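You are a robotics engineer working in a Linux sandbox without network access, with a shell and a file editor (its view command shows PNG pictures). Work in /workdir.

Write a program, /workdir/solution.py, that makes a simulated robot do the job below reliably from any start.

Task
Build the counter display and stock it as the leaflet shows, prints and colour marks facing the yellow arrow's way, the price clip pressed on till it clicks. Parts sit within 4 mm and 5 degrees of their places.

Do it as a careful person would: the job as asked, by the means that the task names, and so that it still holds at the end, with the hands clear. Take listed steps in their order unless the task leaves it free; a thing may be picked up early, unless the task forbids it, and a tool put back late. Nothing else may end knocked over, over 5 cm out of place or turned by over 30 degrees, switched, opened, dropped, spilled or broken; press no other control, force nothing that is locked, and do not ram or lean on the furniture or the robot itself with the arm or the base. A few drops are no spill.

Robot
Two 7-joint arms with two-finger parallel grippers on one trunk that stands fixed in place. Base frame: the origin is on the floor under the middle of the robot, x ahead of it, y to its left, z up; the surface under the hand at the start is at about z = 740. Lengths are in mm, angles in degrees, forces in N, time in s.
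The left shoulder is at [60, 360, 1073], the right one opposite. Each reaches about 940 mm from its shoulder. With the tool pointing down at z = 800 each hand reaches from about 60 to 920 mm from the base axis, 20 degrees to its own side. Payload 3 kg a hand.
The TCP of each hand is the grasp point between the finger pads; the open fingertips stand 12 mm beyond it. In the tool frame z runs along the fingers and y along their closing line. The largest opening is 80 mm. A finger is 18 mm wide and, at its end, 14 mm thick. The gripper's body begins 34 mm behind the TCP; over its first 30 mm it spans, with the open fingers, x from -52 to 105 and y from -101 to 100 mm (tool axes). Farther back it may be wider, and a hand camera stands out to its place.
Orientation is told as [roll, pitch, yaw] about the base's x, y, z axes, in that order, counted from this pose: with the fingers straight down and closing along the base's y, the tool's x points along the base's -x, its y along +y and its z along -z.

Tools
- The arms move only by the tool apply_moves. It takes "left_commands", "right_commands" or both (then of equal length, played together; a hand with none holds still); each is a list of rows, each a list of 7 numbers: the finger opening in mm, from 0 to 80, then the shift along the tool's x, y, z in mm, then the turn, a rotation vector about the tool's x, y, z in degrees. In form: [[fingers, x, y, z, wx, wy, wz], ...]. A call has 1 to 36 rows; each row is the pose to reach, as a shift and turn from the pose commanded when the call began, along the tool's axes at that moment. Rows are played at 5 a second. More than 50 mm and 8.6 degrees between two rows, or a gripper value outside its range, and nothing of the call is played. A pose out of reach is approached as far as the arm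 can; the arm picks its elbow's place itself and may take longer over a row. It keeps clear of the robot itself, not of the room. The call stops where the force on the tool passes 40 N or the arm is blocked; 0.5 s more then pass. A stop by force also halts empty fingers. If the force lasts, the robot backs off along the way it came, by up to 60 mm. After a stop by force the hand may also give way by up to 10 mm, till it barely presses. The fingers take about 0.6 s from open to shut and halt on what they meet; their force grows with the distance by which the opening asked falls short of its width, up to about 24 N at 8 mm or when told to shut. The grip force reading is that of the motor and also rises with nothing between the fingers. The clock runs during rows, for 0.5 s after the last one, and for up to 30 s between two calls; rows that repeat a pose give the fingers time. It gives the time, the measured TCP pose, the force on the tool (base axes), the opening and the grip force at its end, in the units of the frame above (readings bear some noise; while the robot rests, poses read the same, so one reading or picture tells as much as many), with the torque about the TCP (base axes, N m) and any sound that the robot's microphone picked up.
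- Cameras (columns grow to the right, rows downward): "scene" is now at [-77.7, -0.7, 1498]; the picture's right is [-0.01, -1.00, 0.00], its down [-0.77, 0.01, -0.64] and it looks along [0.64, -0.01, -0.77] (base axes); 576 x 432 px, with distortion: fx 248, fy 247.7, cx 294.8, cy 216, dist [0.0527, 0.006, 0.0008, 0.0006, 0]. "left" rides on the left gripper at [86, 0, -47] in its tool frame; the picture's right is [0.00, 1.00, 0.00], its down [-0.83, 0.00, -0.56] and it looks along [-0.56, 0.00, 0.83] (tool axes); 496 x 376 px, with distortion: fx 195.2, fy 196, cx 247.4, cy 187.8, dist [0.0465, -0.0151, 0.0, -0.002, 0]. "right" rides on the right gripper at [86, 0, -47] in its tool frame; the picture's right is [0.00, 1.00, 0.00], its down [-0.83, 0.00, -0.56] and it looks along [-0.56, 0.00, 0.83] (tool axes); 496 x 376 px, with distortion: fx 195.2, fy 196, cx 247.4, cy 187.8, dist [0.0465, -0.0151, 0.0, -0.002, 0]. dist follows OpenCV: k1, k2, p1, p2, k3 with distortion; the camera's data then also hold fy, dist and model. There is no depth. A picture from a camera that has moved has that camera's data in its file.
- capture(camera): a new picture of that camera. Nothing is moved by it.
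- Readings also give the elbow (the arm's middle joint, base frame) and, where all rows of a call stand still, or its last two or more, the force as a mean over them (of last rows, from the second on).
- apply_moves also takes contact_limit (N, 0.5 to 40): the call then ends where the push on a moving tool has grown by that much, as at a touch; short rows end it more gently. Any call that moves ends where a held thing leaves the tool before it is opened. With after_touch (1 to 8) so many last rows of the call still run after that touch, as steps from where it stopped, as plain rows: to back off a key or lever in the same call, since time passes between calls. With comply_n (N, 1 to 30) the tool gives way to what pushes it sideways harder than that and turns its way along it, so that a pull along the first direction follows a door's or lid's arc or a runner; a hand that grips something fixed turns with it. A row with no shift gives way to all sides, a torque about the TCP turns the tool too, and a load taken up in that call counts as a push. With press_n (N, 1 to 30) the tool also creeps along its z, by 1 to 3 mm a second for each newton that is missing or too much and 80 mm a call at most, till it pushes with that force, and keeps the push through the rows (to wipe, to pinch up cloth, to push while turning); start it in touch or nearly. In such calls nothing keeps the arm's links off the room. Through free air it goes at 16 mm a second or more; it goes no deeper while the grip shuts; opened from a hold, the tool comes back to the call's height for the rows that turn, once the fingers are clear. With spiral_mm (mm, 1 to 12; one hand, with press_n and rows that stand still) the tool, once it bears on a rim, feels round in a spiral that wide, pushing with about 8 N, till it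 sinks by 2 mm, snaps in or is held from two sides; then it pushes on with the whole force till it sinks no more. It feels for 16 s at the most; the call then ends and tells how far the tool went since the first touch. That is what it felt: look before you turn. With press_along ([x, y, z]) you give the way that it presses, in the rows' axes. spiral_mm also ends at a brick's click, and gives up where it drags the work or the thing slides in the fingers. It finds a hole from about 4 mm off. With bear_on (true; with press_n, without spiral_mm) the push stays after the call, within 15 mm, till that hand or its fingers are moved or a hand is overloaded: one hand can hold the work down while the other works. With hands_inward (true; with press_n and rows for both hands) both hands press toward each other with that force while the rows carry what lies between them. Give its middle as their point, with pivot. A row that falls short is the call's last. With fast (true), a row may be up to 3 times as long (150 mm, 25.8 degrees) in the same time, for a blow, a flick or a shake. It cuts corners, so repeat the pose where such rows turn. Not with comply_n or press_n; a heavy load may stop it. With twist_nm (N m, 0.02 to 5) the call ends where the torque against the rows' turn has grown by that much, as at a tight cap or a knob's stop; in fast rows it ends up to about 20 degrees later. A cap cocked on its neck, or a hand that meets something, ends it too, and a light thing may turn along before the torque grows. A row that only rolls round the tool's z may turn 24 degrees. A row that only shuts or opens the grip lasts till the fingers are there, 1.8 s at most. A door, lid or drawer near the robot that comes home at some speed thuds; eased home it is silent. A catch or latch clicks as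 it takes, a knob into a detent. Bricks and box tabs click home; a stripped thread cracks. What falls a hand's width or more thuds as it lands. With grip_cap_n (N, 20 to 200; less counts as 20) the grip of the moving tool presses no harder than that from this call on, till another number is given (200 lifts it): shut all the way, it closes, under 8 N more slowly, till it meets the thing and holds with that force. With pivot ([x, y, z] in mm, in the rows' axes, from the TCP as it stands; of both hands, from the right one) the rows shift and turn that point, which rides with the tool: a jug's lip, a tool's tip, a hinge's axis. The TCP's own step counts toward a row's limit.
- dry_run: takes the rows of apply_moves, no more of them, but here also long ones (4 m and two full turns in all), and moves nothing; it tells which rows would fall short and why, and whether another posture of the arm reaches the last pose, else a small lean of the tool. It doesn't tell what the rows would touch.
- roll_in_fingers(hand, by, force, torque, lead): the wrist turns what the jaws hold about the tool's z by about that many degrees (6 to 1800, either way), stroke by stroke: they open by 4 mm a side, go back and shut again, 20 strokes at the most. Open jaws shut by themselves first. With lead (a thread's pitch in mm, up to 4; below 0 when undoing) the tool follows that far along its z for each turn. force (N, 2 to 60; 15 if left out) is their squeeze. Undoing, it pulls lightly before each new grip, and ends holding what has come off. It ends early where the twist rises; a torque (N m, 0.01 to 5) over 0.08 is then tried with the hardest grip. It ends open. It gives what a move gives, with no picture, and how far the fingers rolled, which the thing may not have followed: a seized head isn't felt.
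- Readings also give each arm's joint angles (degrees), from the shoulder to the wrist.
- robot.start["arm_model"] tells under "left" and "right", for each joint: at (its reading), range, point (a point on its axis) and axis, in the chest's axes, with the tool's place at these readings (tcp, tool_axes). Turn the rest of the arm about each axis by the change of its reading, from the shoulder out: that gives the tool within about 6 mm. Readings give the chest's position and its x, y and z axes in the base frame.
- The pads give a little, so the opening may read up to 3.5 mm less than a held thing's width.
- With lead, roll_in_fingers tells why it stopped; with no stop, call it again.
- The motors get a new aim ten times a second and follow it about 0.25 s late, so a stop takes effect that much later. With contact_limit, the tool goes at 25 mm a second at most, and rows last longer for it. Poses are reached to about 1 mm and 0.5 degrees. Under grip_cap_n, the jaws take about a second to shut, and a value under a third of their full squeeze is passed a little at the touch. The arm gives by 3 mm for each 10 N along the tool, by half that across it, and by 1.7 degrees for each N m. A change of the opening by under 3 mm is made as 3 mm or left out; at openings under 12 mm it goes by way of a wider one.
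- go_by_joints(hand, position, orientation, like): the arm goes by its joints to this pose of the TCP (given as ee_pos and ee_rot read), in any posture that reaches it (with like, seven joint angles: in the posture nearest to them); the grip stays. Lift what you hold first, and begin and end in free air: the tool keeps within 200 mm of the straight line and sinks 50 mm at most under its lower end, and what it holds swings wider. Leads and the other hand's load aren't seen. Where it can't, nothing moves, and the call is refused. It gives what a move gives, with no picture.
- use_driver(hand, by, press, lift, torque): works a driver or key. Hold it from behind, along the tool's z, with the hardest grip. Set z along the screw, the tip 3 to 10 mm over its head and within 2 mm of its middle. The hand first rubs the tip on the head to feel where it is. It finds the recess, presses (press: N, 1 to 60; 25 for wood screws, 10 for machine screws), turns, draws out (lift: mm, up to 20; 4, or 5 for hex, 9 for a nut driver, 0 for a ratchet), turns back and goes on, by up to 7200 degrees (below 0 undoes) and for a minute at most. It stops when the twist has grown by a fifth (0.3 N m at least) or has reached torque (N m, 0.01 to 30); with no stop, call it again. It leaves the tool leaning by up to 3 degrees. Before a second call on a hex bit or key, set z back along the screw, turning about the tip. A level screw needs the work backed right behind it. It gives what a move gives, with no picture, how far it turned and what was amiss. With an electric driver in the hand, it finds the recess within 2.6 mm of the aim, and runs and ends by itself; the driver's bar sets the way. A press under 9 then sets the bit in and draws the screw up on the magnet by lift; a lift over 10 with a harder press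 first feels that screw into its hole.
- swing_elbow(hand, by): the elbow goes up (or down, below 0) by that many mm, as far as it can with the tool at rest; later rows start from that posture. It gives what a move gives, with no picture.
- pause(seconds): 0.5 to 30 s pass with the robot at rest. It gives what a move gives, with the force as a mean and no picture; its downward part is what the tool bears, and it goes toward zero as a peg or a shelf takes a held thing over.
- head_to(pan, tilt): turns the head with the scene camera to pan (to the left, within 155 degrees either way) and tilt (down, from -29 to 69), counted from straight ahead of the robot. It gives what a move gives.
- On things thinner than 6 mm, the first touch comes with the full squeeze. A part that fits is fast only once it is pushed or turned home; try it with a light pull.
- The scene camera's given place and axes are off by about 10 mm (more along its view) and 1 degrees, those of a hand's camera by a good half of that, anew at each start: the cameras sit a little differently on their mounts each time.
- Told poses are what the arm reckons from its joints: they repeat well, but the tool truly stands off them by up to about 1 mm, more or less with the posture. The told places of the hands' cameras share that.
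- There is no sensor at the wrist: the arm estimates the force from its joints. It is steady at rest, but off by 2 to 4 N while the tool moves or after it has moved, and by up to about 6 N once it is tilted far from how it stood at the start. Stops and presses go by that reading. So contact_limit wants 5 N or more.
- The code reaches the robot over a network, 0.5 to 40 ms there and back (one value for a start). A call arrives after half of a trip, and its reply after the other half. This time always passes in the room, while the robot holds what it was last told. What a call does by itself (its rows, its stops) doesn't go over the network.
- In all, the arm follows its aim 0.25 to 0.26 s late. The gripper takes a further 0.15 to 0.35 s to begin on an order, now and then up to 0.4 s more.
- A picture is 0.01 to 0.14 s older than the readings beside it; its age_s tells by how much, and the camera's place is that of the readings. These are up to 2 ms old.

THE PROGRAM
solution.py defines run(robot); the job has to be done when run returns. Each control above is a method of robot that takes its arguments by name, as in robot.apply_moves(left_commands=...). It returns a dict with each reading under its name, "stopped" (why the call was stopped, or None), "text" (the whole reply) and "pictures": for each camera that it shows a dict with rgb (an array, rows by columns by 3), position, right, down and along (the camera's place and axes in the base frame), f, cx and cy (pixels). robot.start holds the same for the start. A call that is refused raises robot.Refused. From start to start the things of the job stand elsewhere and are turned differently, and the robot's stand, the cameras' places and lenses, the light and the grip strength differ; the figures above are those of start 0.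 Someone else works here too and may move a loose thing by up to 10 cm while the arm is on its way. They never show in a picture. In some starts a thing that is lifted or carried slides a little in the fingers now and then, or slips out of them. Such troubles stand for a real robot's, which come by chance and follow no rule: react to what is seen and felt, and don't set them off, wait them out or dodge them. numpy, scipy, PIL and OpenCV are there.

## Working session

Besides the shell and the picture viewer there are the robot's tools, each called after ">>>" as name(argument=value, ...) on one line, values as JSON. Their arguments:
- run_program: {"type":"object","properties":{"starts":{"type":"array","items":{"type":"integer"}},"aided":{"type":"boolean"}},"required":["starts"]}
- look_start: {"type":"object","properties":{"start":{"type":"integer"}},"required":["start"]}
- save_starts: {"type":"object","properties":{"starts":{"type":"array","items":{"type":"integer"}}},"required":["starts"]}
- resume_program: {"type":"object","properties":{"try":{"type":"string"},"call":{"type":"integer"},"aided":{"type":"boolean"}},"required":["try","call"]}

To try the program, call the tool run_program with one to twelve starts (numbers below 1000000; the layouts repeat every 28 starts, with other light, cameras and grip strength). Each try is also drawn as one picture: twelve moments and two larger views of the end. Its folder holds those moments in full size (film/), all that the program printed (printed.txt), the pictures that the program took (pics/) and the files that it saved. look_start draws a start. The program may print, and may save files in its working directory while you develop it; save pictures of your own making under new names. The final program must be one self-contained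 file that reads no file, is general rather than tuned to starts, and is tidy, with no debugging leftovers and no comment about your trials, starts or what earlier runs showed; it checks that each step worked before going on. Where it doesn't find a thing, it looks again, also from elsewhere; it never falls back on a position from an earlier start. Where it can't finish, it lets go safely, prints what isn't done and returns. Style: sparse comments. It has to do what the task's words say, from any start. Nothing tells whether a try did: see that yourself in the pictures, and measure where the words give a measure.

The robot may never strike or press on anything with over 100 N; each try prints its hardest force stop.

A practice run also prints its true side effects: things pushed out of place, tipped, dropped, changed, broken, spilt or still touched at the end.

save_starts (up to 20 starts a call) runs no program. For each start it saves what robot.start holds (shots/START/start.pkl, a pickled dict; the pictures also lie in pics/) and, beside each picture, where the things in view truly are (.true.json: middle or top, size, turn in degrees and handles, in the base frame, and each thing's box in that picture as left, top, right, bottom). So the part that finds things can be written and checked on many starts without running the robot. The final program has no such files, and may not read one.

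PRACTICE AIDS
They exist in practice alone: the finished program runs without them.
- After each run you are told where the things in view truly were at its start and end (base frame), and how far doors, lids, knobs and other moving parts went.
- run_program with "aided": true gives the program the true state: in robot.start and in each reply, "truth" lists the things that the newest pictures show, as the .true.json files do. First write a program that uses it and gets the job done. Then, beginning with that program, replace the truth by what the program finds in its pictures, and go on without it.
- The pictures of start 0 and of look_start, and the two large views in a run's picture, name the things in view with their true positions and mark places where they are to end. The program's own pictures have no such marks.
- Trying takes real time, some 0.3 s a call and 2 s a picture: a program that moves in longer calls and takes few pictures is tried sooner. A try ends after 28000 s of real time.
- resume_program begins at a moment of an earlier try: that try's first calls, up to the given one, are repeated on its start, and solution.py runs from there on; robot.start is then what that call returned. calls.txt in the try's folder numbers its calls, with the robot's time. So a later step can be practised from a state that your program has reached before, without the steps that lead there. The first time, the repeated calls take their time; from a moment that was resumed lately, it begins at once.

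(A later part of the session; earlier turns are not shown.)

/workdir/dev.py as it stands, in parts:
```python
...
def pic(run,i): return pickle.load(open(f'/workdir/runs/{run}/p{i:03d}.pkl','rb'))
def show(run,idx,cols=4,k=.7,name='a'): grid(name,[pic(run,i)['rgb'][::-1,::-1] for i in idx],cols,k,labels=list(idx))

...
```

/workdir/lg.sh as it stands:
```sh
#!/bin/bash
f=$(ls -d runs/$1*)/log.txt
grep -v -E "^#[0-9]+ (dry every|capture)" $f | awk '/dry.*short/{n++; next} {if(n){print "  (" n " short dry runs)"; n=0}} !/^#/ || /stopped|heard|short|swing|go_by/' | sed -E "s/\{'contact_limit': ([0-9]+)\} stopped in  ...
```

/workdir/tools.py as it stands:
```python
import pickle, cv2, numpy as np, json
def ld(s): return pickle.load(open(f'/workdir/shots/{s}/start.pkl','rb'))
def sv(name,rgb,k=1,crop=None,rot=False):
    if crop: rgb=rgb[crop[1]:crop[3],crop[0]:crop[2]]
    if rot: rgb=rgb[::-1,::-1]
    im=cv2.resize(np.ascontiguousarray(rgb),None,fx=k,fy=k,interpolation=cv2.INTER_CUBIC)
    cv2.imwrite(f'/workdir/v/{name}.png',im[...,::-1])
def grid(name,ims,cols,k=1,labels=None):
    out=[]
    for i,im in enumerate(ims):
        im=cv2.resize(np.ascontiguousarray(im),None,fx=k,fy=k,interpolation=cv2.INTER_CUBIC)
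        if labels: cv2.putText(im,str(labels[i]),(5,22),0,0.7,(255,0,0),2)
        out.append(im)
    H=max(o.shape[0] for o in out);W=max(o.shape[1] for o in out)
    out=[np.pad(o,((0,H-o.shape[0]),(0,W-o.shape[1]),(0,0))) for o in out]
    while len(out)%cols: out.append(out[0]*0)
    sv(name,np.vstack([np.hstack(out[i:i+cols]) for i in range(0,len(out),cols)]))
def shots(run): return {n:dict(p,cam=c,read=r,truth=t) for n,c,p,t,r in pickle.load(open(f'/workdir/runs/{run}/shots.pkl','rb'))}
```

>>> run_program(starts=[188,178,140,141,142,143,144,146,148,152,154,156])

```text
start 188: the program ran to its end; ended at 1285 s after 760 calls; force stops 0; side effects: none; picture: runs/051_start188/film.png
truly, at the start (base frame, mm): display base middle [423.0, 30.0, 758.0], turned -92.0 degrees; stepped wing middle [419.0, 392.0, 849.0], turned -94.0 degrees; stepped wing middle [417.0, 355.0, 849.0], turned -94.0 degrees; back brace middle [412.0, 286.0, 777.0], turned -4.0 degrees; header card middle [414.0, 321.0, 799.0], turned -4.0 degrees; round topper middle [329.0, 235.0, 785.0], turned -4.0 degrees; lip balm tier middle [462.0, -260.0, 762.0], turned -90.0 degrees; lip balm carton middle [268.0, -260.0, 785.0], turned -90.0 degrees; lip balm carton middle [268.0, -148.0, 785.0], turned -90.0 degrees; lip balm carton middle [235.0, -471.0, 751.0], turned -2.0 degrees; serum tier middle [528.0, -260.0, 762.0], turned -90.0 degrees; serum bottle middle [268.0, -316.0, 788.0], turned -90.0 degrees; serum bottle middle [326.0, -293.0, 788.0], turned -90.0 degrees; serum bottle middle [268.0, -204.0, 788.0], turned -90.0 degrees; cream tier middle [396.0, -260.0, 762.0], turned -90.0 degrees; cream carton middle [327.0, -428.0, 782.0], turned 27.0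 degrees
truly, at the end (base frame, mm): display base middle [427.0, 29.0, 758.0], turned -92.0 degrees; stepped wing middle [437.0, -83.0, 844.0], turned -92.0 degrees; stepped wing middle [444.0, 140.0, 844.0], turned -92.0 degrees; back brace middle [523.0, 27.0, 812.0], turned -92.0 degrees; header card middle [503.0, 27.0, 942.0], turned -92.0 degrees; round topper middle [501.0, -46.0, 990.0], turned -91.0 degrees; lip balm tier middle [372.0, 30.0, 793.0], turned -92.0 degrees; lip balm carton middle [374.0, 96.0, 822.0], turned -92.0 degrees; lip balm carton middle [372.0, 30.0, 822.0], turned -92.0 degrees; lip balm carton middle [370.0, -37.0, 822.0], turned -91.0 degrees; serum tier middle [420.0, 29.0, 829.0], turned -91.0 degrees; serum bottle middle [422.0, 95.0, 861.0], turned 76.0 degrees; serum bottle middle [421.0, 29.0, 861.0], turned -96.0 degrees; serum bottle middle [418.0, -36.0, 861.0], turned 27.0 degrees; cream tier middle [470.0, 28.0, 865.0], turned -92.0 degrees; cream carton middle [472.0, 95.0, 900.0], turned -91.0 degrees
Looking again, as the cream tier is not where it was.
Looking again, as the cream tier has left the fingers.
Looking again, as the pink lip balm is not where it was.

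start 178: the program ran to its end; ended at 1367 s after 833 calls; force stops 0; side effects: none; picture: runs/051_start178/film.png
truly, at the start (base frame, mm): display base middle [400.0, 140.0, 758.0], turned -90.0 degrees; stepped wing middle [354.0, 520.0, 849.0], turned -80.0 degrees; stepped wing middle [360.0, 483.0, 849.0], turned -80.0 degrees; back brace middle [372.0, 415.0, 777.0], turned 10.0 degrees; header card middle [366.0, 450.0, 799.0], turned 10.0 degrees; round topper middle [302.0, 347.0, 785.0], turned 10.0 degrees; lip balm tier middle [469.0, -150.0, 762.0], turned -90.0 degrees; lip balm carton middle [275.0, -149.0, 785.0], turned -90.0 degrees; lip balm carton middle [275.0, -37.0, 785.0], turned -90.0 degrees; lip balm carton middle [234.0, -314.0, 776.0], turned -45.0 degrees; serum tier middle [535.0, -150.0, 762.0], turned -90.0 degrees; serum bottle middle [275.0, -205.0, 788.0], turned -90.0 degrees; serum bottle middle [333.0, -182.0, 788.0], turned -90.0 degrees; serum bottle middle [275.0, -93.0, 788.0], turned -90.0 degrees; cream tier middle [397.0, -122.0, 762.0], turned 94.0 degrees; cream carton middle [380.0, -334.0, 782.0], turned 160.0 degrees
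truly, at the end (base frame, mm): display base middle [403.0, 135.0, 758.0], turned -91.0 degrees; stepped wing middle [414.0, 24.0, 844.0], turned -91.0 degrees; stepped wing middle [419.0, 246.0, 844.0], turned -91.0 degrees; back brace middle [500.0, 134.0, 812.0], turned -91.0 degrees; header card middle [479.0, 133.0, 942.0], turned -91.0 degrees; round topper middle [478.0, 57.0, 990.0], turned -91.0 degrees; lip balm tier middle [348.0, 137.0, 793.0], turned -91.0 degrees; lip balm carton middle [349.0, 202.0, 822.0], turned -91.0 degrees; lip balm carton middle [349.0, 137.0, 822.0], turned -91.0 degrees; lip balm carton middle [348.0, 71.0, 822.0], turned -91.0 degrees; serum tier middle [397.0, 135.0, 829.0], turned -91.0 degrees; serum bottle middle [397.0, 201.0, 861.0], turned 97.0 degrees; serum bottle middle [397.0, 134.0, 861.0], turned 76.0 degrees; serum bottle middle [396.0, 68.0, 861.0], turned -178.0 degrees; cream tier middle [446.0, 134.0, 865.0], turned -91.0 degrees; cream carton middle [448.0, 200.0, 900.0], turned -92.0 degrees
Looking again, as the base is not where it was.
Looking again, as the cream tier is not where it was.
Looking again, as the pink cream has left the fingers.

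start 140: the program ran to its end; ended at 1135 s after 666 calls; force stops 0; side effects: none; picture: runs/051_start140/film.png
truly, at the start (base frame, mm): display base middle [482.0, 32.0, 758.0], turned -92.0 degrees; stepped wing middle [484.0, 394.0, 849.0], turned -97.0 degrees; stepped wing middle [479.0, 360.0, 849.0], turned -97.0 degrees; back brace middle [470.0, 290.0, 777.0], turned -7.0 degrees; header card middle [475.0, 325.0, 799.0], turned -7.0 degrees; round topper middle [384.0, 246.0, 785.0], turned -7.0 degrees; lip balm tier middle [562.0, -260.0, 762.0], turned -90.0 degrees; lip balm carton middle [368.0, -260.0, 785.0], turned -90.0 degrees; lip balm carton middle [368.0, -148.0, 785.0], turned -90.0 degrees; lip balm carton middle [395.0, -436.0, 776.0], turned 140.0 degrees; serum tier middle [628.0, -260.0, 762.0], turned -90.0 degrees; serum bottle middle [368.0, -316.0, 788.0], turned -90.0 degrees; serum bottle middle [426.0, -293.0, 788.0], turned -90.0 degrees; serum bottle middle [584.0, -431.0, 779.0], turned -147.0 degrees; cream tier middle [496.0, -260.0, 762.0], turned -90.0 degrees; cream carton middle [426.0, -359.0, 791.0], turned -90.0 degrees
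truly, at the end (base frame, mm): display base middle [484.0, 32.0, 758.0], turned -92.0 degrees; stepped wing middle [491.0, -80.0, 844.0], turned -92.0 degrees; stepped wing middle [502.0, 143.0, 844.0], turned -93.0 degrees; back brace middle [579.0, 28.0, 812.0], turned -93.0 degrees; header card middle [560.0, 28.0, 942.0], turned -93.0 degrees; round topper middle [556.0, -47.0, 990.0], turned -93.0 degrees; lip balm tier middle [428.0, 35.0, 793.0], turned -93.0 degrees; lip balm carton middle [431.0, 101.0, 822.0], turned -92.0 degrees; lip balm carton middle [429.0, 35.0, 822.0], turned -93.0 degrees; lip balm carton middle [424.0, -31.0, 822.0], turned -93.0 degrees; serum tier middle [477.0, 32.0, 829.0], turned -93.0 degrees; serum bottle middle [480.0, 98.0, 861.0], turned 119.0 degrees; serum bottle middle [477.0, 33.0, 861.0], turned 109.0 degrees; serum bottle middle [473.0, -34.0, 861.0], turned -48.0 degrees; cream tier middle [526.0, 30.0, 865.0], turned -93.0 degrees; cream carton middle [529.0, 96.0, 900.0], turned -93.0 degrees

start 141: the program ran to its end; ended at 1184 s after 705 calls; force stops 0; side effects: none; picture: runs/051_start141/film.png
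truly, at the start (base frame, mm): display base middle [451.0, -10.0, 758.0], turned -90.0 degrees; stepped wing middle [461.0, 356.0, 849.0], turned -95.0 degrees; stepped wing middle [458.0, 322.0, 849.0], turned -95.0 degrees; back brace middle [452.0, 252.0, 777.0], turned -5.0 degrees; header card middle [455.0, 287.0, 799.0], turned -5.0 degrees; round topper middle [367.0, 204.0, 785.0], turned -5.0 degrees; lip balm tier middle [504.0, -294.0, 762.0], turned -87.0 degrees; lip balm carton middle [310.0, -305.0, 785.0], turned -87.0 degrees; lip balm carton middle [304.0, -193.0, 785.0], turned -87.0 degrees; lip balm carton middle [316.0, -416.0, 785.0], turned -87.0 degrees; serum tier middle [570.0, -291.0, 762.0], turned -87.0 degrees; serum bottle middle [313.0, -360.0, 788.0], turned -87.0 degrees; serum bottle middle [370.0, -334.0, 788.0], turned -87.0 degrees; serum bottle middle [311.0, -486.0, 779.0], turned -48.0 degrees; cream tier middle [438.0, -298.0, 762.0], turned -87.0 degrees; cream carton middle [371.0, -488.0, 782.0], turned -152.0 degrees
truly, at the end (base frame, mm): display base middle [453.0, -8.0, 758.0], turned -90.0 degrees; stepped wing middle [464.0, -119.0, 844.0], turned -90.0 degrees; stepped wing middle [466.0, 104.0, 844.0], turned -90.0 degrees; back brace middle [548.0, -8.0, 812.0], turned -90.0 degrees; header card middle [528.0, -8.0, 942.0], turned -90.0 degrees; round topper middle [527.0, -81.0, 990.0], turned -90.0 degrees; lip balm tier middle [396.0, -8.0, 793.0], turned -90.0 degrees; lip balm carton middle [397.0, 57.0, 822.0], turned -90.0 degrees; lip balm carton middle [396.0, -8.0, 822.0], turned -91.0 degrees; lip balm carton middle [396.0, -76.0, 822.0], turned -90.0 degrees; serum tier middle [446.0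, -8.0, 829.0], turned -90.0 degrees; serum bottle middle [447.0, 59.0, 861.0], turned -146.0 degrees; serum bottle middle [446.0, -8.0, 861.0], turned 96.0 degrees; serum bottle middle [446.0, -73.0, 861.0], turned 174.0 degrees; cream tier middle [495.0, -8.0, 865.0], turned -90.0 degrees; cream carton middle [495.0, 58.0, 900.0], turned -90.0 degrees
Looking again, as the yellow lip balm has left the fingers.

start 142: the program ran to its end; ended at 1034 s after 629 calls; force stops 0; side effects: none; picture: runs/051_start142/film.png
truly, at the start (base frame, mm): display base middle [452.0, 150.0, 758.0], turned -91.0 degrees; stepped wing middle [465.0, 507.0, 849.0], turned -101.0 degrees; stepped wing middle [459.0, 474.0, 849.0], turned -101.0 degrees; back brace middle [445.0, 405.0, 777.0], turned -11.0 degrees; header card middle [452.0, 439.0, 799.0], turned -11.0 degrees; round topper middle [356.0, 366.0, 785.0], turned -11.0 degrees; lip balm tier middle [503.0, -145.0, 762.0], turned -89.0 degrees; lip balm carton middle [309.0, -149.0, 785.0], turned -89.0 degrees; lip balm carton middle [307.0, -37.0, 785.0], turned -89.0 degrees; lip balm carton middle [311.0, -261.0, 785.0], turned -89.0 degrees; serum tier middle [569.0, -144.0, 762.0], turned -89.0 degrees; serum bottle middle [310.0, -205.0, 788.0], turned -89.0 degrees; serum bottle middle [368.0, -181.0, 788.0], turned -89.0 degrees; serum bottle middle [308.0, -93.0, 788.0], turned -89.0 degrees; cream tier middle [437.0, -146.0, 762.0], turned -89.0 degrees; cream carton middle [379.0, -337.0, 782.0], turned 161.0 degrees
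truly, at the end (base frame, mm): display base middle [452.0, 149.0, 758.0], turned -91.0 degrees; stepped wing middle [461.0, 38.0, 844.0], turned -91.0 degrees; stepped wing middle [467.0, 260.0, 844.0], turned -91.0 degrees; header card middle [526.0, 148.0, 942.0], turned -92.0 degrees; round topper middle [524.0, 73.0, 990.0], turned -91.0 degrees; lip balm tier middle [394.0, 150.0, 793.0], turned -92.0 degrees; lip balm carton middle [396.0, 216.0, 822.0], turned -92.0 degrees; lip balm carton middle [394.0, 151.0, 822.0], turned -92.0 degrees; lip balm carton middle [392.0, 85.0, 822.0], turned -91.0 degrees; serum tier middle [444.0, 149.0, 829.0], turned -92.0 degrees; serum bottle middle [446.0, 214.0, 861.0], turned -163.0 degrees; serum bottle middle [443.0, 148.0, 861.0], turned 149.0 degrees; serum bottle middle [442.0, 82.0, 861.0], turned -177.0 degrees; cream tier middle [493.0, 148.0, 865.0], turned -91.0 degrees; cream carton middle [493.0, 214.0, 900.0], turned -91.0 degrees; cream carton middle [492.0, 149.0, 900.0], turned -91.0 degrees

start 143: the program ran to its end; ended at 1144 s after 681 calls; force stops 0; side effects: none; picture: runs/051_start143/film.png
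truly, at the start (base frame, mm): display base middle [432.0, 21.0, 758.0], turned -89.0 degrees; stepped wing middle [416.0, 392.0, 849.0], turned -83.0 degrees; stepped wing middle [420.0, 358.0, 849.0], turned -83.0 degrees; back brace middle [427.0, 288.0, 777.0], turned 7.0 degrees; header card middle [423.0, 323.0, 799.0], turned 7.0 degrees; round topper middle [354.0, 224.0, 785.0], turned 7.0 degrees; lip balm tier middle [512.0, -260.0, 762.0], turned -90.0 degrees; lip balm carton middle [318.0, -260.0, 785.0], turned -90.0 degrees; lip balm carton middle [318.0, -148.0, 785.0], turned -90.0 degrees; lip balm carton middle [364.0, -460.0, 751.0], turned 173.0 degrees; serum tier middle [578.0, -260.0, 762.0], turned -90.0 degrees; serum bottle middle [318.0, -316.0, 788.0], turned -90.0 degrees; serum bottle middle [376.0, -293.0, 788.0], turned -90.0 degrees; serum bottle middle [318.0, -204.0, 788.0], turned -90.0 degrees; cream tier middle [446.0, -260.0, 762.0], turned -90.0 degrees; cream carton middle [289.0, -433.0, 782.0], turned 84.0 degrees
truly, at the end (base frame, mm): display base middle [433.0, 22.0, 758.0], turned -89.0 degrees; stepped wing middle [446.0, -89.0, 844.0], turned -89.0 degrees; stepped wing middle [444.0, 134.0, 844.0], turned -89.0 degrees; back brace middle [528.0, 24.0, 812.0], turned -90.0 degrees; header card middle [508.0, 23.0, 942.0], turned -89.0 degrees; round topper middle [509.0, -53.0, 990.0], turned -89.0 degrees; lip balm tier middle [376.0, 21.0, 793.0], turned -90.0 degrees; lip balm carton middle [376.0, 87.0, 822.0], turned -90.0 degrees; lip balm carton middle [376.0, 21.0, 822.0], turned -90.0 degrees; lip balm carton middle [376.0, -44.0, 822.0], turned -89.0 degrees; serum tier middle [425.0, 23.0,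 829.0], turned -90.0 degrees; serum bottle middle [426.0, 89.0, 861.0], turned 94.0 degrees; serum bottle middle [425.0, 23.0, 861.0], turned 94.0 degrees; serum bottle middle [425.0, -43.0, 861.0], turned -171.0 degrees; cream tier middle [475.0, 24.0, 865.0], turned -90.0 degrees; cream carton middle [475.0, 90.0, 900.0], turned -89.0 degrees

start 144: the program ran to its end; ended at 1048 s after 655 calls; force stops 0; side effects: none; picture: runs/051_start144/film.png
truly, at the start (base frame, mm): display base middle [543.0, 72.0, 758.0], turned -92.0 degrees; stepped wing middle [499.0, 441.0, 849.0], turned -89.0 degrees; stepped wing middle [500.0, 406.0, 849.0], turned -89.0 degrees; back brace middle [500.0, 336.0, 777.0], turned 1.0 degrees; header card middle [500.0, 371.0, 799.0], turned 1.0 degrees; round topper middle [420.0, 280.0, 785.0], turned 1.0 degrees; lip balm tier middle [612.0, -210.0, 762.0], turned -90.0 degrees; lip balm carton middle [418.0, -210.0, 785.0], turned -90.0 degrees; lip balm carton middle [418.0, -98.0, 785.0], turned -90.0 degrees; lip balm carton middle [418.0, -322.0, 785.0], turned -90.0 degrees; serum tier middle [678.0, -210.0, 762.0], turned -90.0 degrees; serum bottle middle [418.0, -266.0, 788.0], turned -90.0 degrees; serum bottle middle [476.0, -243.0, 788.0], turned -90.0 degrees; serum bottle middle [418.0, -154.0, 788.0], turned -90.0 degrees; cream tier middle [546.0, -210.0, 762.0], turned -90.0 degrees; cream carton middle [505.0, -378.0, 782.0], turned -31.0 degrees
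truly, at the end (base frame, mm): display base middle [544.0, 74.0, 758.0], turned -92.0 degrees; stepped wing middle [553.0, -37.0, 844.0], turned -92.0 degrees; stepped wing middle [559.0, 185.0, 844.0], turned -92.0 degrees; back brace middle [639.0, 72.0, 812.0], turned -92.0 degrees; header card middle [619.0, 72.0, 942.0], turned -92.0 degrees; round topper middle [617.0, -4.0, 990.0], turned -92.0 degrees; lip balm tier middle [487.0, 76.0, 793.0], turned -92.0 degrees; lip balm carton middle [488.0, 142.0, 822.0], turned -92.0 degrees; lip balm carton middle [486.0, 76.0, 822.0], turned -91.0 degrees; lip balm carton middle [484.0, 11.0, 822.0], turned -92.0 degrees; serum tier middle [536.0, 75.0, 829.0], turned -92.0 degrees; serum bottle middle [538.0, 140.0, 861.0], turned 107.0 degrees; serum bottle middle [536.0, 74.0, 861.0], turned 107.0 degrees; serum bottle middle [534.0, 10.0, 861.0], turned 30.0 degrees; cream tier middle [586.0, 73.0, 865.0], turned -92.0 degrees; cream carton middle [588.0, 140.0, 900.0], turned -92.0 degrees
Looking again, as the serum tier is not where it was.

start 146: the program ran to its end; ended at 1035 s after 649 calls; force stops 0; side effects: none; picture: runs/051_start146/film.png
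truly, at the start (base frame, mm): display base middle [553.0, 61.0, 758.0], turned -8.0 degrees; stepped wing middle [592.0, 404.0, 849.0], turned -89.0 degrees; stepped wing middle [593.0, 368.0, 849.0], turned -89.0 degrees; back brace middle [593.0, 298.0, 777.0], turned 1.0 degrees; header card middle [593.0, 333.0, 799.0], turned 1.0 degrees; round topper middle [514.0, 242.0, 785.0], turned 1.0 degrees; lip balm tier middle [653.0, -242.0, 762.0], turned -86.0 degrees; lip balm carton middle [459.0, -257.0, 785.0], turned -86.0 degrees; lip balm carton middle [451.0, -146.0, 785.0], turned -86.0 degrees; lip balm carton middle [443.0, -427.0, 776.0], turned -131.0 degrees; serum tier middle [735.0, -323.0, 762.0], turned 102.0 degrees; serum bottle middle [464.0, -313.0, 788.0], turned -86.0 degrees; serum bottle middle [520.0, -286.0, 788.0], turned -86.0 degrees; serum bottle middle [455.0, -202.0, 788.0], turned -86.0 degrees; cream tier middle [587.0, -248.0, 762.0], turned -86.0 degrees; cream carton middle [581.0, -461.0, 758.0], turned 77.0 degrees
truly, at the end (base frame, mm): display base middle [555.0, 63.0, 758.0], turned -8.0 degrees; stepped wing middle [667.0, 61.0, 844.0], turned -8.0 degrees; stepped wing middle [446.0, 90.0, 844.0], turned -8.0 degrees; back brace middle [568.0, 158.0, 812.0], turned -8.0 degrees; header card middle [565.0, 138.0, 942.0], turned -8.0 degrees; round topper middle [640.0, 128.0, 990.0], turned -7.0 degrees; lip balm tier middle [548.0, 7.0, 793.0], turned -8.0 degrees; lip balm carton middle [483.0, 16.0, 822.0], turned -8.0 degrees; lip balm carton middle [548.0, 7.0, 822.0], turned -7.0 degrees; lip balm carton middle [613.0, -1.0, 822.0], turned -7.0 degrees; serum tier middle [555.0, 55.0, 829.0], turned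 -8.0 degrees; serum bottle middle [490.0, 64.0, 861.0], turned -152.0 degrees; serum bottle middle [556.0, 55.0, 861.0], turned -153.0 degrees; serum bottle middle [621.0, 46.0, 861.0], turned -113.0 degrees; cream tier middle [561.0, 104.0, 865.0], turned -8.0 degrees; cream carton middle [495.0, 113.0, 900.0], turned -7.0 degrees

start 148: the program ran to its end; ended at 1034 s after 658 calls; force stops 0; side effects: none; picture: runs/051_start148/film.png
truly, at the start (base frame, mm): display base middle [526.0, 24.0, 758.0], turned -90.0 degrees; stepped wing middle [547.0, 387.0, 849.0], turned -105.0 degrees; stepped wing middle [538.0, 354.0, 849.0], turned -105.0 degrees; back brace middle [519.0, 286.0, 777.0], turned -15.0 degrees; header card middle [529.0, 320.0, 799.0], turned -15.0 degrees; round topper middle [428.0, 254.0, 785.0], turned -15.0 degrees; lip balm tier middle [604.0, -302.0, 762.0], turned -90.0 degrees; lip balm carton middle [410.0, -304.0, 785.0], turned -90.0 degrees; lip balm carton middle [409.0, -192.0, 785.0], turned -90.0 degrees; lip balm carton middle [478.0, -480.0, 776.0], turned -109.0 degrees; serum tier middle [670.0, -302.0, 762.0], turned -90.0 degrees; serum bottle middle [411.0, -360.0, 788.0], turned -90.0 degrees; serum bottle middle [469.0, -336.0, 788.0], turned -90.0 degrees; serum bottle middle [410.0, -248.0, 788.0], turned -90.0 degrees; cream tier middle [538.0, -303.0, 762.0], turned -90.0 degrees; cream carton middle [537.0, -513.0, 753.0], turned -14.0 degrees
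truly, at the end (base frame, mm): display base middle [529.0, 25.0, 758.0], turned -90.0 degrees; stepped wing middle [540.0, -86.0, 844.0], turned -90.0 degrees; stepped wing middle [542.0, 137.0, 844.0], turned -90.0 degrees; back brace middle [624.0, 25.0, 812.0], turned -90.0 degrees; header card middle [604.0, 25.0, 942.0], turned -90.0 degrees; round topper middle [603.0, -49.0, 990.0], turned -90.0 degrees; lip balm tier middle [471.0, 26.0, 793.0], turned -90.0 degrees; lip balm carton middle [471.0, 92.0, 822.0], turned -91.0 degrees; lip balm carton middle [470.0, 26.0, 822.0], turned -90.0 degrees; lip balm carton middle [470.0, -40.0, 822.0], turned -90.0 degrees; serum tier middle [522.0, 26.0, 829.0], turned -91.0 degrees; serum bottle middle [523.0, 92.0, 861.0], turned 125.0 degrees; serum bottle middle [522.0, 25.0, 861.0], turned 121.0 degrees; serum bottle middle [521.0, -40.0, 861.0], turned 102.0 degrees; cream tier middle [571.0, 25.0, 865.0], turned -90.0 degrees; cream carton middle [571.0, 91.0, 900.0], turned -90.0 degrees

start 152: the program ran to its end; ended at 1029 s after 648 calls; force stops 0; side effects: none; picture: runs/051_start152/film.png
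truly, at the start (base frame, mm): display base middle [527.0, 39.0, 758.0], turned -91.0 degrees; stepped wing middle [500.0, 410.0, 849.0], turned -101.0 degrees; stepped wing middle [493.0, 375.0, 849.0], turned -101.0 degrees; back brace middle [480.0, 307.0, 777.0], turned -11.0 degrees; header card middle [486.0, 341.0, 799.0], turned -11.0 degrees; round topper middle [391.0, 267.0, 785.0], turned -11.0 degrees; lip balm tier middle [562.0, -260.0, 762.0], turned -90.0 degrees; lip balm carton middle [368.0, -260.0, 785.0], turned -90.0 degrees; lip balm carton middle [368.0, -148.0, 785.0], turned -90.0 degrees; lip balm carton middle [345.0, -434.0, 776.0], turned 162.0 degrees; serum tier middle [628.0, -260.0, 762.0], turned -90.0 degrees; serum bottle middle [368.0, -316.0, 788.0], turned -90.0 degrees; serum bottle middle [426.0, -293.0, 788.0], turned -90.0 degrees; serum bottle middle [415.0, -433.0, 779.0], turned -116.0 degrees; cream tier middle [496.0, -260.0, 762.0], turned -90.0 degrees; cream carton middle [476.0, -464.0, 753.0], turned -6.0 degrees
truly, at the end (base frame, mm): display base middle [529.0, 38.0, 758.0], turned -91.0 degrees; stepped wing middle [540.0, -74.0, 844.0], turned -91.0 degrees; stepped wing middle [544.0, 149.0, 844.0], turned -91.0 degrees; back brace middle [625.0, 36.0, 812.0], turned -91.0 degrees; header card middle [605.0, 36.0, 942.0], turned -91.0 degrees; round topper middle [603.0, -39.0, 990.0], turned -91.0 degrees; lip balm tier middle [473.0, 39.0, 793.0], turned -91.0 degrees; lip balm carton middle [475.0, 105.0, 822.0], turned -90.0 degrees; lip balm carton middle [473.0, 40.0, 822.0], turned -91.0 degrees; lip balm carton middle [472.0, -27.0, 822.0], turned -91.0 degrees; serum tier middle [523.0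, 39.0, 829.0], turned -91.0 degrees; serum bottle middle [523.0, 105.0, 861.0], turned 122.0 degrees; serum bottle middle [523.0, 39.0, 861.0], turned 108.0 degrees; serum bottle middle [521.0, -27.0, 861.0], turned 105.0 degrees; cream tier middle [571.0, 38.0, 865.0], turned -91.0 degrees; cream carton middle [573.0, 103.0, 900.0], turned -91.0 degrees

start 154: the program ran to its end; ended at 1140 s after 675 calls; force stops 0; side effects: none; picture: runs/051_start154/film.png
truly, at the start (base frame, mm): display base middle [387.0, 79.0, 758.0], turned -180.0 degrees; stepped wing middle [455.0, 466.0, 849.0], turned -93.0 degrees; stepped wing middle [452.0, 431.0, 849.0], turned -93.0 degrees; back brace middle [448.0, 361.0, 777.0], turned -3.0 degrees; header card middle [450.0, 396.0, 799.0], turned -3.0 degrees; round topper middle [364.0, 311.0, 785.0], turned -3.0 degrees; lip balm tier middle [512.0, -210.0, 762.0], turned -90.0 degrees; lip balm carton middle [318.0, -210.0, 785.0], turned -90.0 degrees; lip balm carton middle [318.0, -98.0, 785.0], turned -90.0 degrees; lip balm carton middle [432.0, -380.0, 776.0], turned 111.0 degrees; serum tier middle [578.0, -210.0, 762.0], turned -90.0 degrees; serum bottle middle [318.0, -266.0, 788.0], turned -90.0 degrees; serum bottle middle [376.0, -243.0, 788.0], turned -90.0 degrees; serum bottle middle [321.0, -409.0, 754.0], turned -180.0 degrees; cream tier middle [446.0, -210.0, 762.0], turned -90.0 degrees; cream carton middle [376.0, -309.0, 791.0], turned -90.0 degrees
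truly, at the end (base frame, mm): display base middle [387.0, 78.0, 758.0], turned -180.0 degrees; stepped wing middle [275.0, 65.0, 844.0], turned -180.0 degrees; stepped wing middle [498.0, 66.0, 844.0], turned -180.0 degrees; back brace middle [388.0, -18.0, 812.0], turned -180.0 degrees; header card middle [387.0, 2.0, 942.0], turned -180.0 degrees; round topper middle [311.0, 1.0, 990.0], turned 180.0 degrees; lip balm tier middle [387.0, 134.0, 793.0], turned -180.0 degrees; lip balm carton middle [453.0, 134.0, 822.0], turned -180.0 degrees; lip balm carton middle [387.0, 134.0, 822.0], turned -180.0 degrees; lip balm carton middle [321.0, 134.0, 822.0], turned -180.0 degrees; serum tier middle [387.0, 86.0, 829.0], turned -180.0 degrees; serum bottle middle [453.0, 86.0, 861.0], turned -73.0 degrees; serum bottle middle [387.0, 86.0, 861.0], turned -23.0 degrees; serum bottle middle [322.0, 86.0, 861.0], turned -134.0 degrees; cream tier middle [386.0, 36.0, 865.0], turned -179.0 degrees; cream carton middle [452.0, 38.0, 900.0], turned -180.0 degrees
Looking again, as the base is not where it was.

start 156: the program ran to its end; ended at 1428 s after 824 calls; force stops 0; side effects: cd pack01 broken; picture: runs/051_start156/film.png
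truly, at the start (base frame, mm): display base middle [500.0, 40.0, 758.0], turned -90.0 degrees; stepped wing middle [495.0, 399.0, 849.0], turned -87.0 degrees; stepped wing middle [497.0, 363.0, 849.0], turned -87.0 degrees; back brace middle [500.0, 293.0, 777.0], turned 3.0 degrees; header card middle [498.0, 328.0, 799.0], turned 3.0 degrees; round topper middle [423.0, 234.0, 785.0], turned 3.0 degrees; lip balm tier middle [550.0, -253.0, 762.0], turned -92.0 degrees; lip balm carton middle [356.0, -245.0, 785.0], turned -92.0 degrees; lip balm carton middle [361.0, -133.0, 785.0], turned -92.0 degrees; lip balm carton middle [454.0, -454.0, 751.0], turned -170.0 degrees; serum tier middle [616.0, -255.0, 762.0], turned -92.0 degrees; serum bottle middle [354.0, -301.0, 788.0], turned -92.0 degrees; serum bottle middle [413.0, -280.0, 788.0], turned -92.0 degrees; serum bottle middle [358.0, -189.0, 788.0], turned -92.0 degrees; cream tier middle [484.0, -250.0, 762.0], turned -92.0 degrees; cream carton middle [358.0, -438.0, 782.0], turned 31.0 degrees
truly, at the end (base frame, mm): display base middle [503.0, 42.0, 758.0], turned -91.0 degrees; stepped wing middle [514.0, -69.0, 844.0], turned -91.0 degrees; stepped wing middle [517.0, 153.0, 844.0], turned -91.0 degrees; back brace middle [599.0, 40.0, 812.0], turned -91.0 degrees; header card middle [579.0, 41.0, 942.0], turned -90.0 degrees; round topper middle [578.0, -34.0, 990.0], turned -90.0 degrees; lip balm tier middle [447.0, 44.0, 793.0], turned -91.0 degrees; lip balm carton middle [447.0, 109.0, 822.0], turned -91.0 degrees; lip balm carton middle [447.0, 45.0, 822.0], turned -91.0 degrees; lip balm carton middle [446.0, -22.0, 822.0], turned -91.0 degrees; serum tier middle [496.0, 43.0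, 829.0], turned -91.0 degrees; serum bottle middle [497.0, 108.0, 861.0], turned 127.0 degrees; serum bottle middle [497.0, 43.0, 861.0], turned -140.0 degrees; serum bottle middle [496.0, -23.0, 861.0], turned 94.0 degrees; cream tier middle [545.0, 42.0, 865.0], turned -91.0 degrees; cream carton middle [546.0, 108.0, 900.0], turned -90.0 degrees
Looking again, as the green cream has left the fingers.
Looking again, as the green serum has left the fingers.
Looking again, as the green lip balm is not where it was.
```

```bash
cd /workdir; python an.py 051 | cut -c1-230 | grep -v "inspect.*NOTE inspect \[\]$" | head -60; ./lg.sh 051_start156 190 | awk '/== step 8/{f=1} /== step 9/{f=0} f' | grep -v "cross\|turns\|held still" | head -60
```

```text
##### 051_start140
  6 cream tier @294 | set down cream tier left 0.4
##### 051_start141
  6 cream tier @267 | set down cream tier left 0.2
  15 yellow lip balm @534 | set down yellow lip balm left -0.6; #569 heard: thud; MOVED the yellow lip balm has left the fingers; slid -3 -0 2 -0 4 -0 0.47; sits 1 1 0 4 0 0
  16 header @634 | rechk 1 1 -0 1 -0 -0 0.33
##### 051_start142
  6 cream tier @266 | set down cream tier left 0.2
  17 topper @578 | sits 0 4 0 6 0 2
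  50 inspect @616 | DONE t1034; sits 0 1 1 5 0 0; sits 1 2 0 5 1 1; sits 1 1 1 6 0 0; sits 0 1 0 5 0 0; NOTE inspect ['green cream']
##### 051_start143
  6 cream tier @289 | set down cream tier left 0.2
  17 topper @636 | sits 3 0 1 0 1 0
##### 051_start144
  5 serum tier @255 | rechk -0 1 0 0 0 0 0.22; MOVED the serum tier is not where it was
  6 cream tier @298 | set down cream tier left -0.0
##### 051_start146
  4 lip balm tier @191 | slid -0 1 4 -1 4 -0 0.77
  6 cream tier @250 | set down cream tier left 0.0
  14 green lip balm @504 | slid 2 0 9 0 2 -0 0.72
##### 051_start148
  6 cream tier @248 | set down cream tier left -0.1; slid 0 1 5 -2 -4 -0 0.77
  13 pink lip balm @493 | slid 2 -0 8 0 1 -0 0.67
##### 051_start152
  0 clip @50 | left 2.9
  6 cream tier @246 | set down cream tier left -0.0
##### 051_start154
  6 cream tier @247 | set down cream tier left -0.1
  8 green cream @320 | MOVED the base is not where it was; still there base 0.41 0.44
  14 green lip balm @513 | set down green lip balm left -0.6; slid 2 0 10 0 1 0 0.67
##### 051_start156
  6 cream tier @292 | set down cream tier left -0.4
  7 pink cream @336 | slid 8 0 14 -0 1 -0 0.77
  8 green cream @365 | #378 stopped in row 4 (right hand): the held thing left the tool; the comma; MOVED the green cream has left the fingers
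  11 green serum @503 | #517 stopped in row 3 (right hand): the held thing left the tool; the comma; MOVED the green serum has left the fingers; slid -4 0 2 0 0 1 0.59
  14 green lip balm @635 | rechk -0 2 0 0 0 -0 0.12; MOVED the green lip balm is not where it was; #688 heard: crack; slid -0 -1 1 0 0 -0 0.33
##### 051_start178
  0 clip @48 | MOVED the base is not where it was; still there base 0.49 0.41; left 3.8
  1 near wing @127 | rechk 0 0 0 0 -0 -0 0.31
  3 brace @193 | slid 0 0 1 0 6 0 0.55; left 17.0; left 25.0; left 3.3; sits 0 2 4 0 0 0
  6 cream tier @320 | rechk 2 7 0 0 0 1 0.10; MOVED the cream tier is not where it was
  7 pink cream @370 | #383 heard: thud; MOVED the pink cream has left the fingers
  12 yellow serum @538 | slid -0 0 -0 0 0 -0 0.28
  15 yellow lip balm @696 | set down yellow lip balm left 1.1
##### 051_start188
  0 clip @50 | slid 2 0 3 -0 0 0 0.70
  1 near wing @101 | left 33.7
  5 serum tier @246 | slid 0 0 4 -1 0 0 0.76
  6 cream tier @277 | rechk 0 -0 0 0 0 1 0.08; MOVED the cream tier is not where it was; #307 heard: thud; MOVED the cream tier has left the fingers; slid 0 0 7 -1 -5 -0 0.81
  13 pink lip balm @518 | MOVED the pink lip balm is not where it was; set down pink lip balm left 0.5
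  17 topper @707 | slid -4 0 -0 0 0 0 0.50
== step 8 green cream call 365
 plan green cream right 1.0 (0.0 0.0 73.0 | 180.0 0.0 0.0) of 75
 recheck green cream 0.58 [ 0.3 -0.4 0. 0. 0. 0.2]
 search green cream [(1626, 0.59), (1195, 0.46), (1017, 0.43), (705, 0.32)]
#378 apply r t646 n17 [417.5, -148.3, 960.9] [87.9, -0.1, 0.0] w 0.0 F [-0.4, 1.9, 2.3] stopped in row 4 (right hand): the held thing left the tool; the commanded pose is now the
 MOVED the green cream has left the fingers
 search green cream [(1276, 0.41), (1265, 0.41), (1225, 0.4), (1222, 0.4)]
 tumbled green cream [(621, 0.72), (577, 0.7), (476, 0.68), (439, 0.66)]
 found green cream 621 0.85 0.72 (432.2 -148.7 762.4 | -92.6 -0.6 65.2) askew
 search green cream [(1108, 0.36), (1106, 0.36), (1076, 0.35), (1066, 0.35)]
 tumbled green cream [(738, 0.31), (381, 0.22), (177, 0.18), (62, 0.13)]
 found green cream 739 0.51 0.31 (369.1 -153.6 831.9 | 79.9 -17.3 137.5) askew
 search green cream [(1551, 0.31), (1531, 0.31), (1518, 0.3), (1503, 0.3)]
 tumbled green cream [(1125, 0.45), (1048, 0.42), (1015, 0.58), (971, 0.58)]
 found green cream 1126 0.61 0.45 (363.3 -144.9 793.5 | 87.3 0.4 114.4) askew
 search green cream [(1532, 0.26), (1517, 0.26), (1512, 0.26), (1505, 0.26)]
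 tumbled green cream [(1253, 0.59), (1208, 0.58), (381, 0.34), (380, 0.33)]
 found green cream 1253 0.61 0.59 (432.2 -148.2 762.1 | -92.3 -0.2 65.4) askew
 search green cream [(1345, 0.22), (1339, 0.22), (1336, 0.22), (1325, 0.22)]
 tumbled green cream [(1432, 0.58), (1428, 0.58), (1369, 0.57), (1369, 0.57)]
 found green cream 1433 0.64 0.58 (432.4 -148.1 761.9 | -92.5 -0.1 65.2) askew
 plan green cream left 12.0 (0.0 16.1 60.1 | -90.0 -65.2 -0.0) of 6
 recheck green cream 0.82 [ 0.3 -0.9 -0.1 0.2 0.3 -0. ]
 sight green cream [ 1.4 0.4 -1.7 1.4 -0.4 0.3] green c 0.86/261
 taker sees [-0.5 -0.2 0.5 0.1 0. 0. ] (np.float64(0.8419062134684007), 175)
 sight green cream [ 0.3 0.3 -0.1 -0.5 -0.2 -0.1] green c 0.89/337 base 0.51/279 cream t 0.75/918 lip bal 0.67/24 serum t 0.73/29
 lowered green cream left -0.3
 sight green cream [-0. 0.1 0. -0.2 0. -0.3] green c 0.80/276 base 0.41/377 cream t 0.65/904 lip bal 0.70/24 serum t 0.70/262
 sits green cream [0.3 0.3 0.3 0.3 0.1 0.4]
 placed green cream 0.76/226
 sits green cream [0.3 0.2 0.2 0.1 0. 0.3]
```

```bash
cd /workdir && ./lg.sh 051_start156 190 | awk '/== step 14/{f=1} /== step 15/{f=0} f' | grep -v "cross\|turns\|held still" | head -60; grep -n "^#68[0-9]" runs/051_start156/log.txt | cut -c1-200
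```

```text
== step 14 green lip balm call 635
 plan green lip balm left 1.9 (0.0 0.0 61.0 | 90.0 -18.0 0.0) of 22
 recheck green lip balm 0.12 [-0.4 1.7 0. 0. 0. -0.1]
 search green lip balm [(2159, 0.5), (2070, 0.48), (1862, 0.45), (1848, 0.45)]
 MOVED the green lip balm is not where it was
#645 go_by l t1106 n0 [430.0, 570.0, 1140.0] [-0.2, -0.2, 0.1] w 36.1 F [0.3, 2.0, 0.6] {'hand': 'left'} 
 search green lip balm [(1041, 0.55), (1038, 0.55), (1019, 0.54), (976, 0.52)]
 tumbled green lip balm [(2115, 0.81), (2108, 0.81), (2106, 0.81), (2097, 0.81)]
 found green lip balm 2115 0.71 0.81 (299.1 -131.7 771.8 | 88.4 5.4 90.9) askew
 search green lip balm [(1942, 0.36), (1939, 0.36), (1915, 0.35), (1860, 0.35)]
 tumbled green lip balm [(5469, 0.69), (5465, 0.69), (5148, 0.66), (5145, 0.66)]
 found green lip balm 5469 0.72 0.69 (371.0 -133.1 772.0 | -92.0 -0.8 89.8) askew
 search green lip balm [(2079, 0.29), (2079, 0.29), (2052, 0.29), (2032, 0.28)]
 tumbled green lip balm [(7390, 0.65), (7390, 0.65), (6960, 0.62), (6958, 0.62)]
 found green lip balm 7391 0.73 0.65 (371.0 -133.2 771.8 | -92.0 -1.2 89.8) askew
 search green lip balm [(2102, 0.27), (2102, 0.27), (1949, 0.25), (1927, 0.25)]
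 tumbled green lip balm [(9200, 0.64), (9199, 0.64), (8847, 0.62), (8821, 0.62)]
 found green lip balm 9200 0.70 0.64 (371.1 -133.2 772.0 | -91.9 -0.8 89.9) askew
 plan green lip balm left 4.9 (0.0 4.0 10.0 | -90.0 -89.9 0.0) of 10
 recheck green lip balm 0.68 [ 0.1 0.3 -0.7 0.6 0.2 -0.3]
 sight green lip balm [-0.1 -0.1 -0.1 0.1 -0.4 0.4] green l 0.76/109
 taker sees [-0.5 0.2 0.4 -0. 0.1 -0. ] (np.float64(0.8364573611097927), 67)
#688 apply r t1205 n2 [578.7, -34.8, 1060.9] [90.2, -53.7, -0.1] w 17.9 F [1.6, 3.5, 1.3] heard: crack
 sight green lip balm [-0.5 -1. 0.7 0.5 0.4 -0.1] green l 0.33/250 base 0.52/406 cream t 0.62/334 lip bal 0.74/702 serum t 0.64/385
 lowered green lip balm left -0.2
 sight green lip balm [-0.1 -0.1 0. -0.3 -0.3 0.2] green l 0.42/167 base 0.44/619 cream t 0.71/294 lip bal 0.74/760 serum t 0.55/447
 sits green lip balm [0.3 1.2 0. 0.6 0.2 0.3]
 placed green lip balm 0.49/138
 sits green lip balm [0.6 1.1 0.7 0.5 0.1 1.2]
1042:#680 apply l t1193 n32 [579.8, -1.8, 1020.2] [-89.8, -54.0, -0.1] w 21.0 F [-1.3, 0.5, -2.4]  
1043:#681 apply r t1195 n2 [430.0, -569.9, 1140.1] [0.0, 0.1, -0.3] w 36.1 F [0.0, 3.2, 0.6]  
1044:#682 dry every row is in reach
1045:#683 apply r t1200 n21 [580.1, -67.5, 1082.6] [90.2, -54.2, 0.0] w 36.1 F [1.9, 1.1, -0.6]  
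1046:#684 capture right -> p140
1047:#685 capture left -> p141
1051:#686 apply r t1201 n1 [577.9, -55.4, 1075.7] [90.1, -53.6, 0.0] w 36.1 F [0.6, 0.9, 0.2]  
1052:#687 apply r t1203 n8 [578.5, -34.8, 1060.9] [90.2, -53.7, 0.0] w 36.1 F [0.6, 3.3, 1.4] {'contact_limit': 6} 
1053:#688 apply r t1205 n2 [578.7, -34.8, 1060.9] [90.2, -53.7, -0.1] w 17.9 F [1.6, 3.5, 1.3]   heard: crack
1054:#689 apply l t1206 n2 [579.1, -2.4, 1020.4] [-89.9, -54.0, 0.0] w 32.8 F [-0.3, 0.3, -1.8]  
```

```bash
cd /workdir && grep -l crack runs/*/log.txt; python - <<'E'
from dev import *
run='051_start156'
for i in (139,140,141,142,143):
    p=pic(run,i); r=p['read']; print(i,p['cam'],r['left_finger_force'],r['right_finger_force'],r['left_grip_width'],r['right_grip_width'])
show(run,[139,140,141,142,143],3,1)
import collections
for run in sorted(glob.glob('runs/051*')+glob.glob('runs/048*')):
    run=run[5:]; F=collections.defaultdict(list)
    for f in sorted(glob.glob(f'runs/{run}/p[0-9]*.pkl'))[20::2]:
        r=pickle.load(open(f,'rb'))['read']
        for h in('left','right'):
            if 18<r[h+'_grip_width']<23 and r[h+'_finger_force']>10: F[h].append((r[h+'_finger_force'],r[h+'_grip_width']))
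    print(run,{h:np.median(v,0) for h,v in F.items()})
E
```

```text
runs/051_start156/log.txt
139 left 0.0 0.1 33.0 79.5
140 right 44.1 0.1 21.0 36.1
141 left 44.1 0.1 21.0 36.1
142 left 0.1 44.2 80.1 17.9
143 right 0.1 44.2 80.1 17.9
048_start123 {'left': array([39.1, 21.1]), 'right': array([39.15, 21.  ])}
048_start125 {'left': array([31.85, 21.2 ]), 'right': array([32.05, 21.2 ])}
048_start132 {}
048_start135 {'left': array([42.15, 21.  ]), 'right': array([41.7, 21. ])}
048_start138 {'left': array([30.85, 21.15]), 'right': array([30.6, 21.3])}
048_start145 {'right': array([43.3, 21.1]), 'left': array([43.1, 18.9])}
048_start147 {'right': array([39.1, 20.9]), 'left': array([39.15, 20.9 ])}
048_start149 {'right': array([28. , 21.4]), 'left': array([27.95, 21.4 ])}
048_start150 {'left': array([32.7, 21.3]), 'right': array([32.8, 21. ])}
048_start151 {'left': array([33. , 20.9]), 'right': array([32.7, 20.7])}
048_start153 {'left': array([28.9, 21.3]), 'right': array([28.95, 21.3 ])}
048_start155 {'left': array([34. , 21.1]), 'right': array([34.2, 21.1])}
051_start140 {'left': array([42.95, 21.1 ]), 'right': array([43.05, 21.1 ])}
051_start141 {'left': array([40.8, 20.8]), 'right': array([41.3, 21.1])}
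051_start142 {'left': array([36.3, 21.1])}
051_start143 {'left': array([32.05, 21.1 ]), 'right': array([31.5, 21.1])}
051_start144 {'left': array([34.9, 21.1])}
051_start146 {'right': array([29.3, 21.1])}
051_start148 {'left': array([34.3, 21.1]), 'right': array([33.8, 21.2])}
051_start152 {'left': array([32.7, 21.1])}
051_start154 {'left': array([40.15, 20.9 ]), 'right': array([40.1, 21. ])}
051_start156 {'left': array([44.1, 21. ]), 'right': array([44.1, 21. ])}
051_start178 {'left': array([41.1, 21.1]), 'right': array([41. , 21.1])}
051_start188 {'left': array([36.9, 21.1]), 'right': array([36.8, 21.1])}
```

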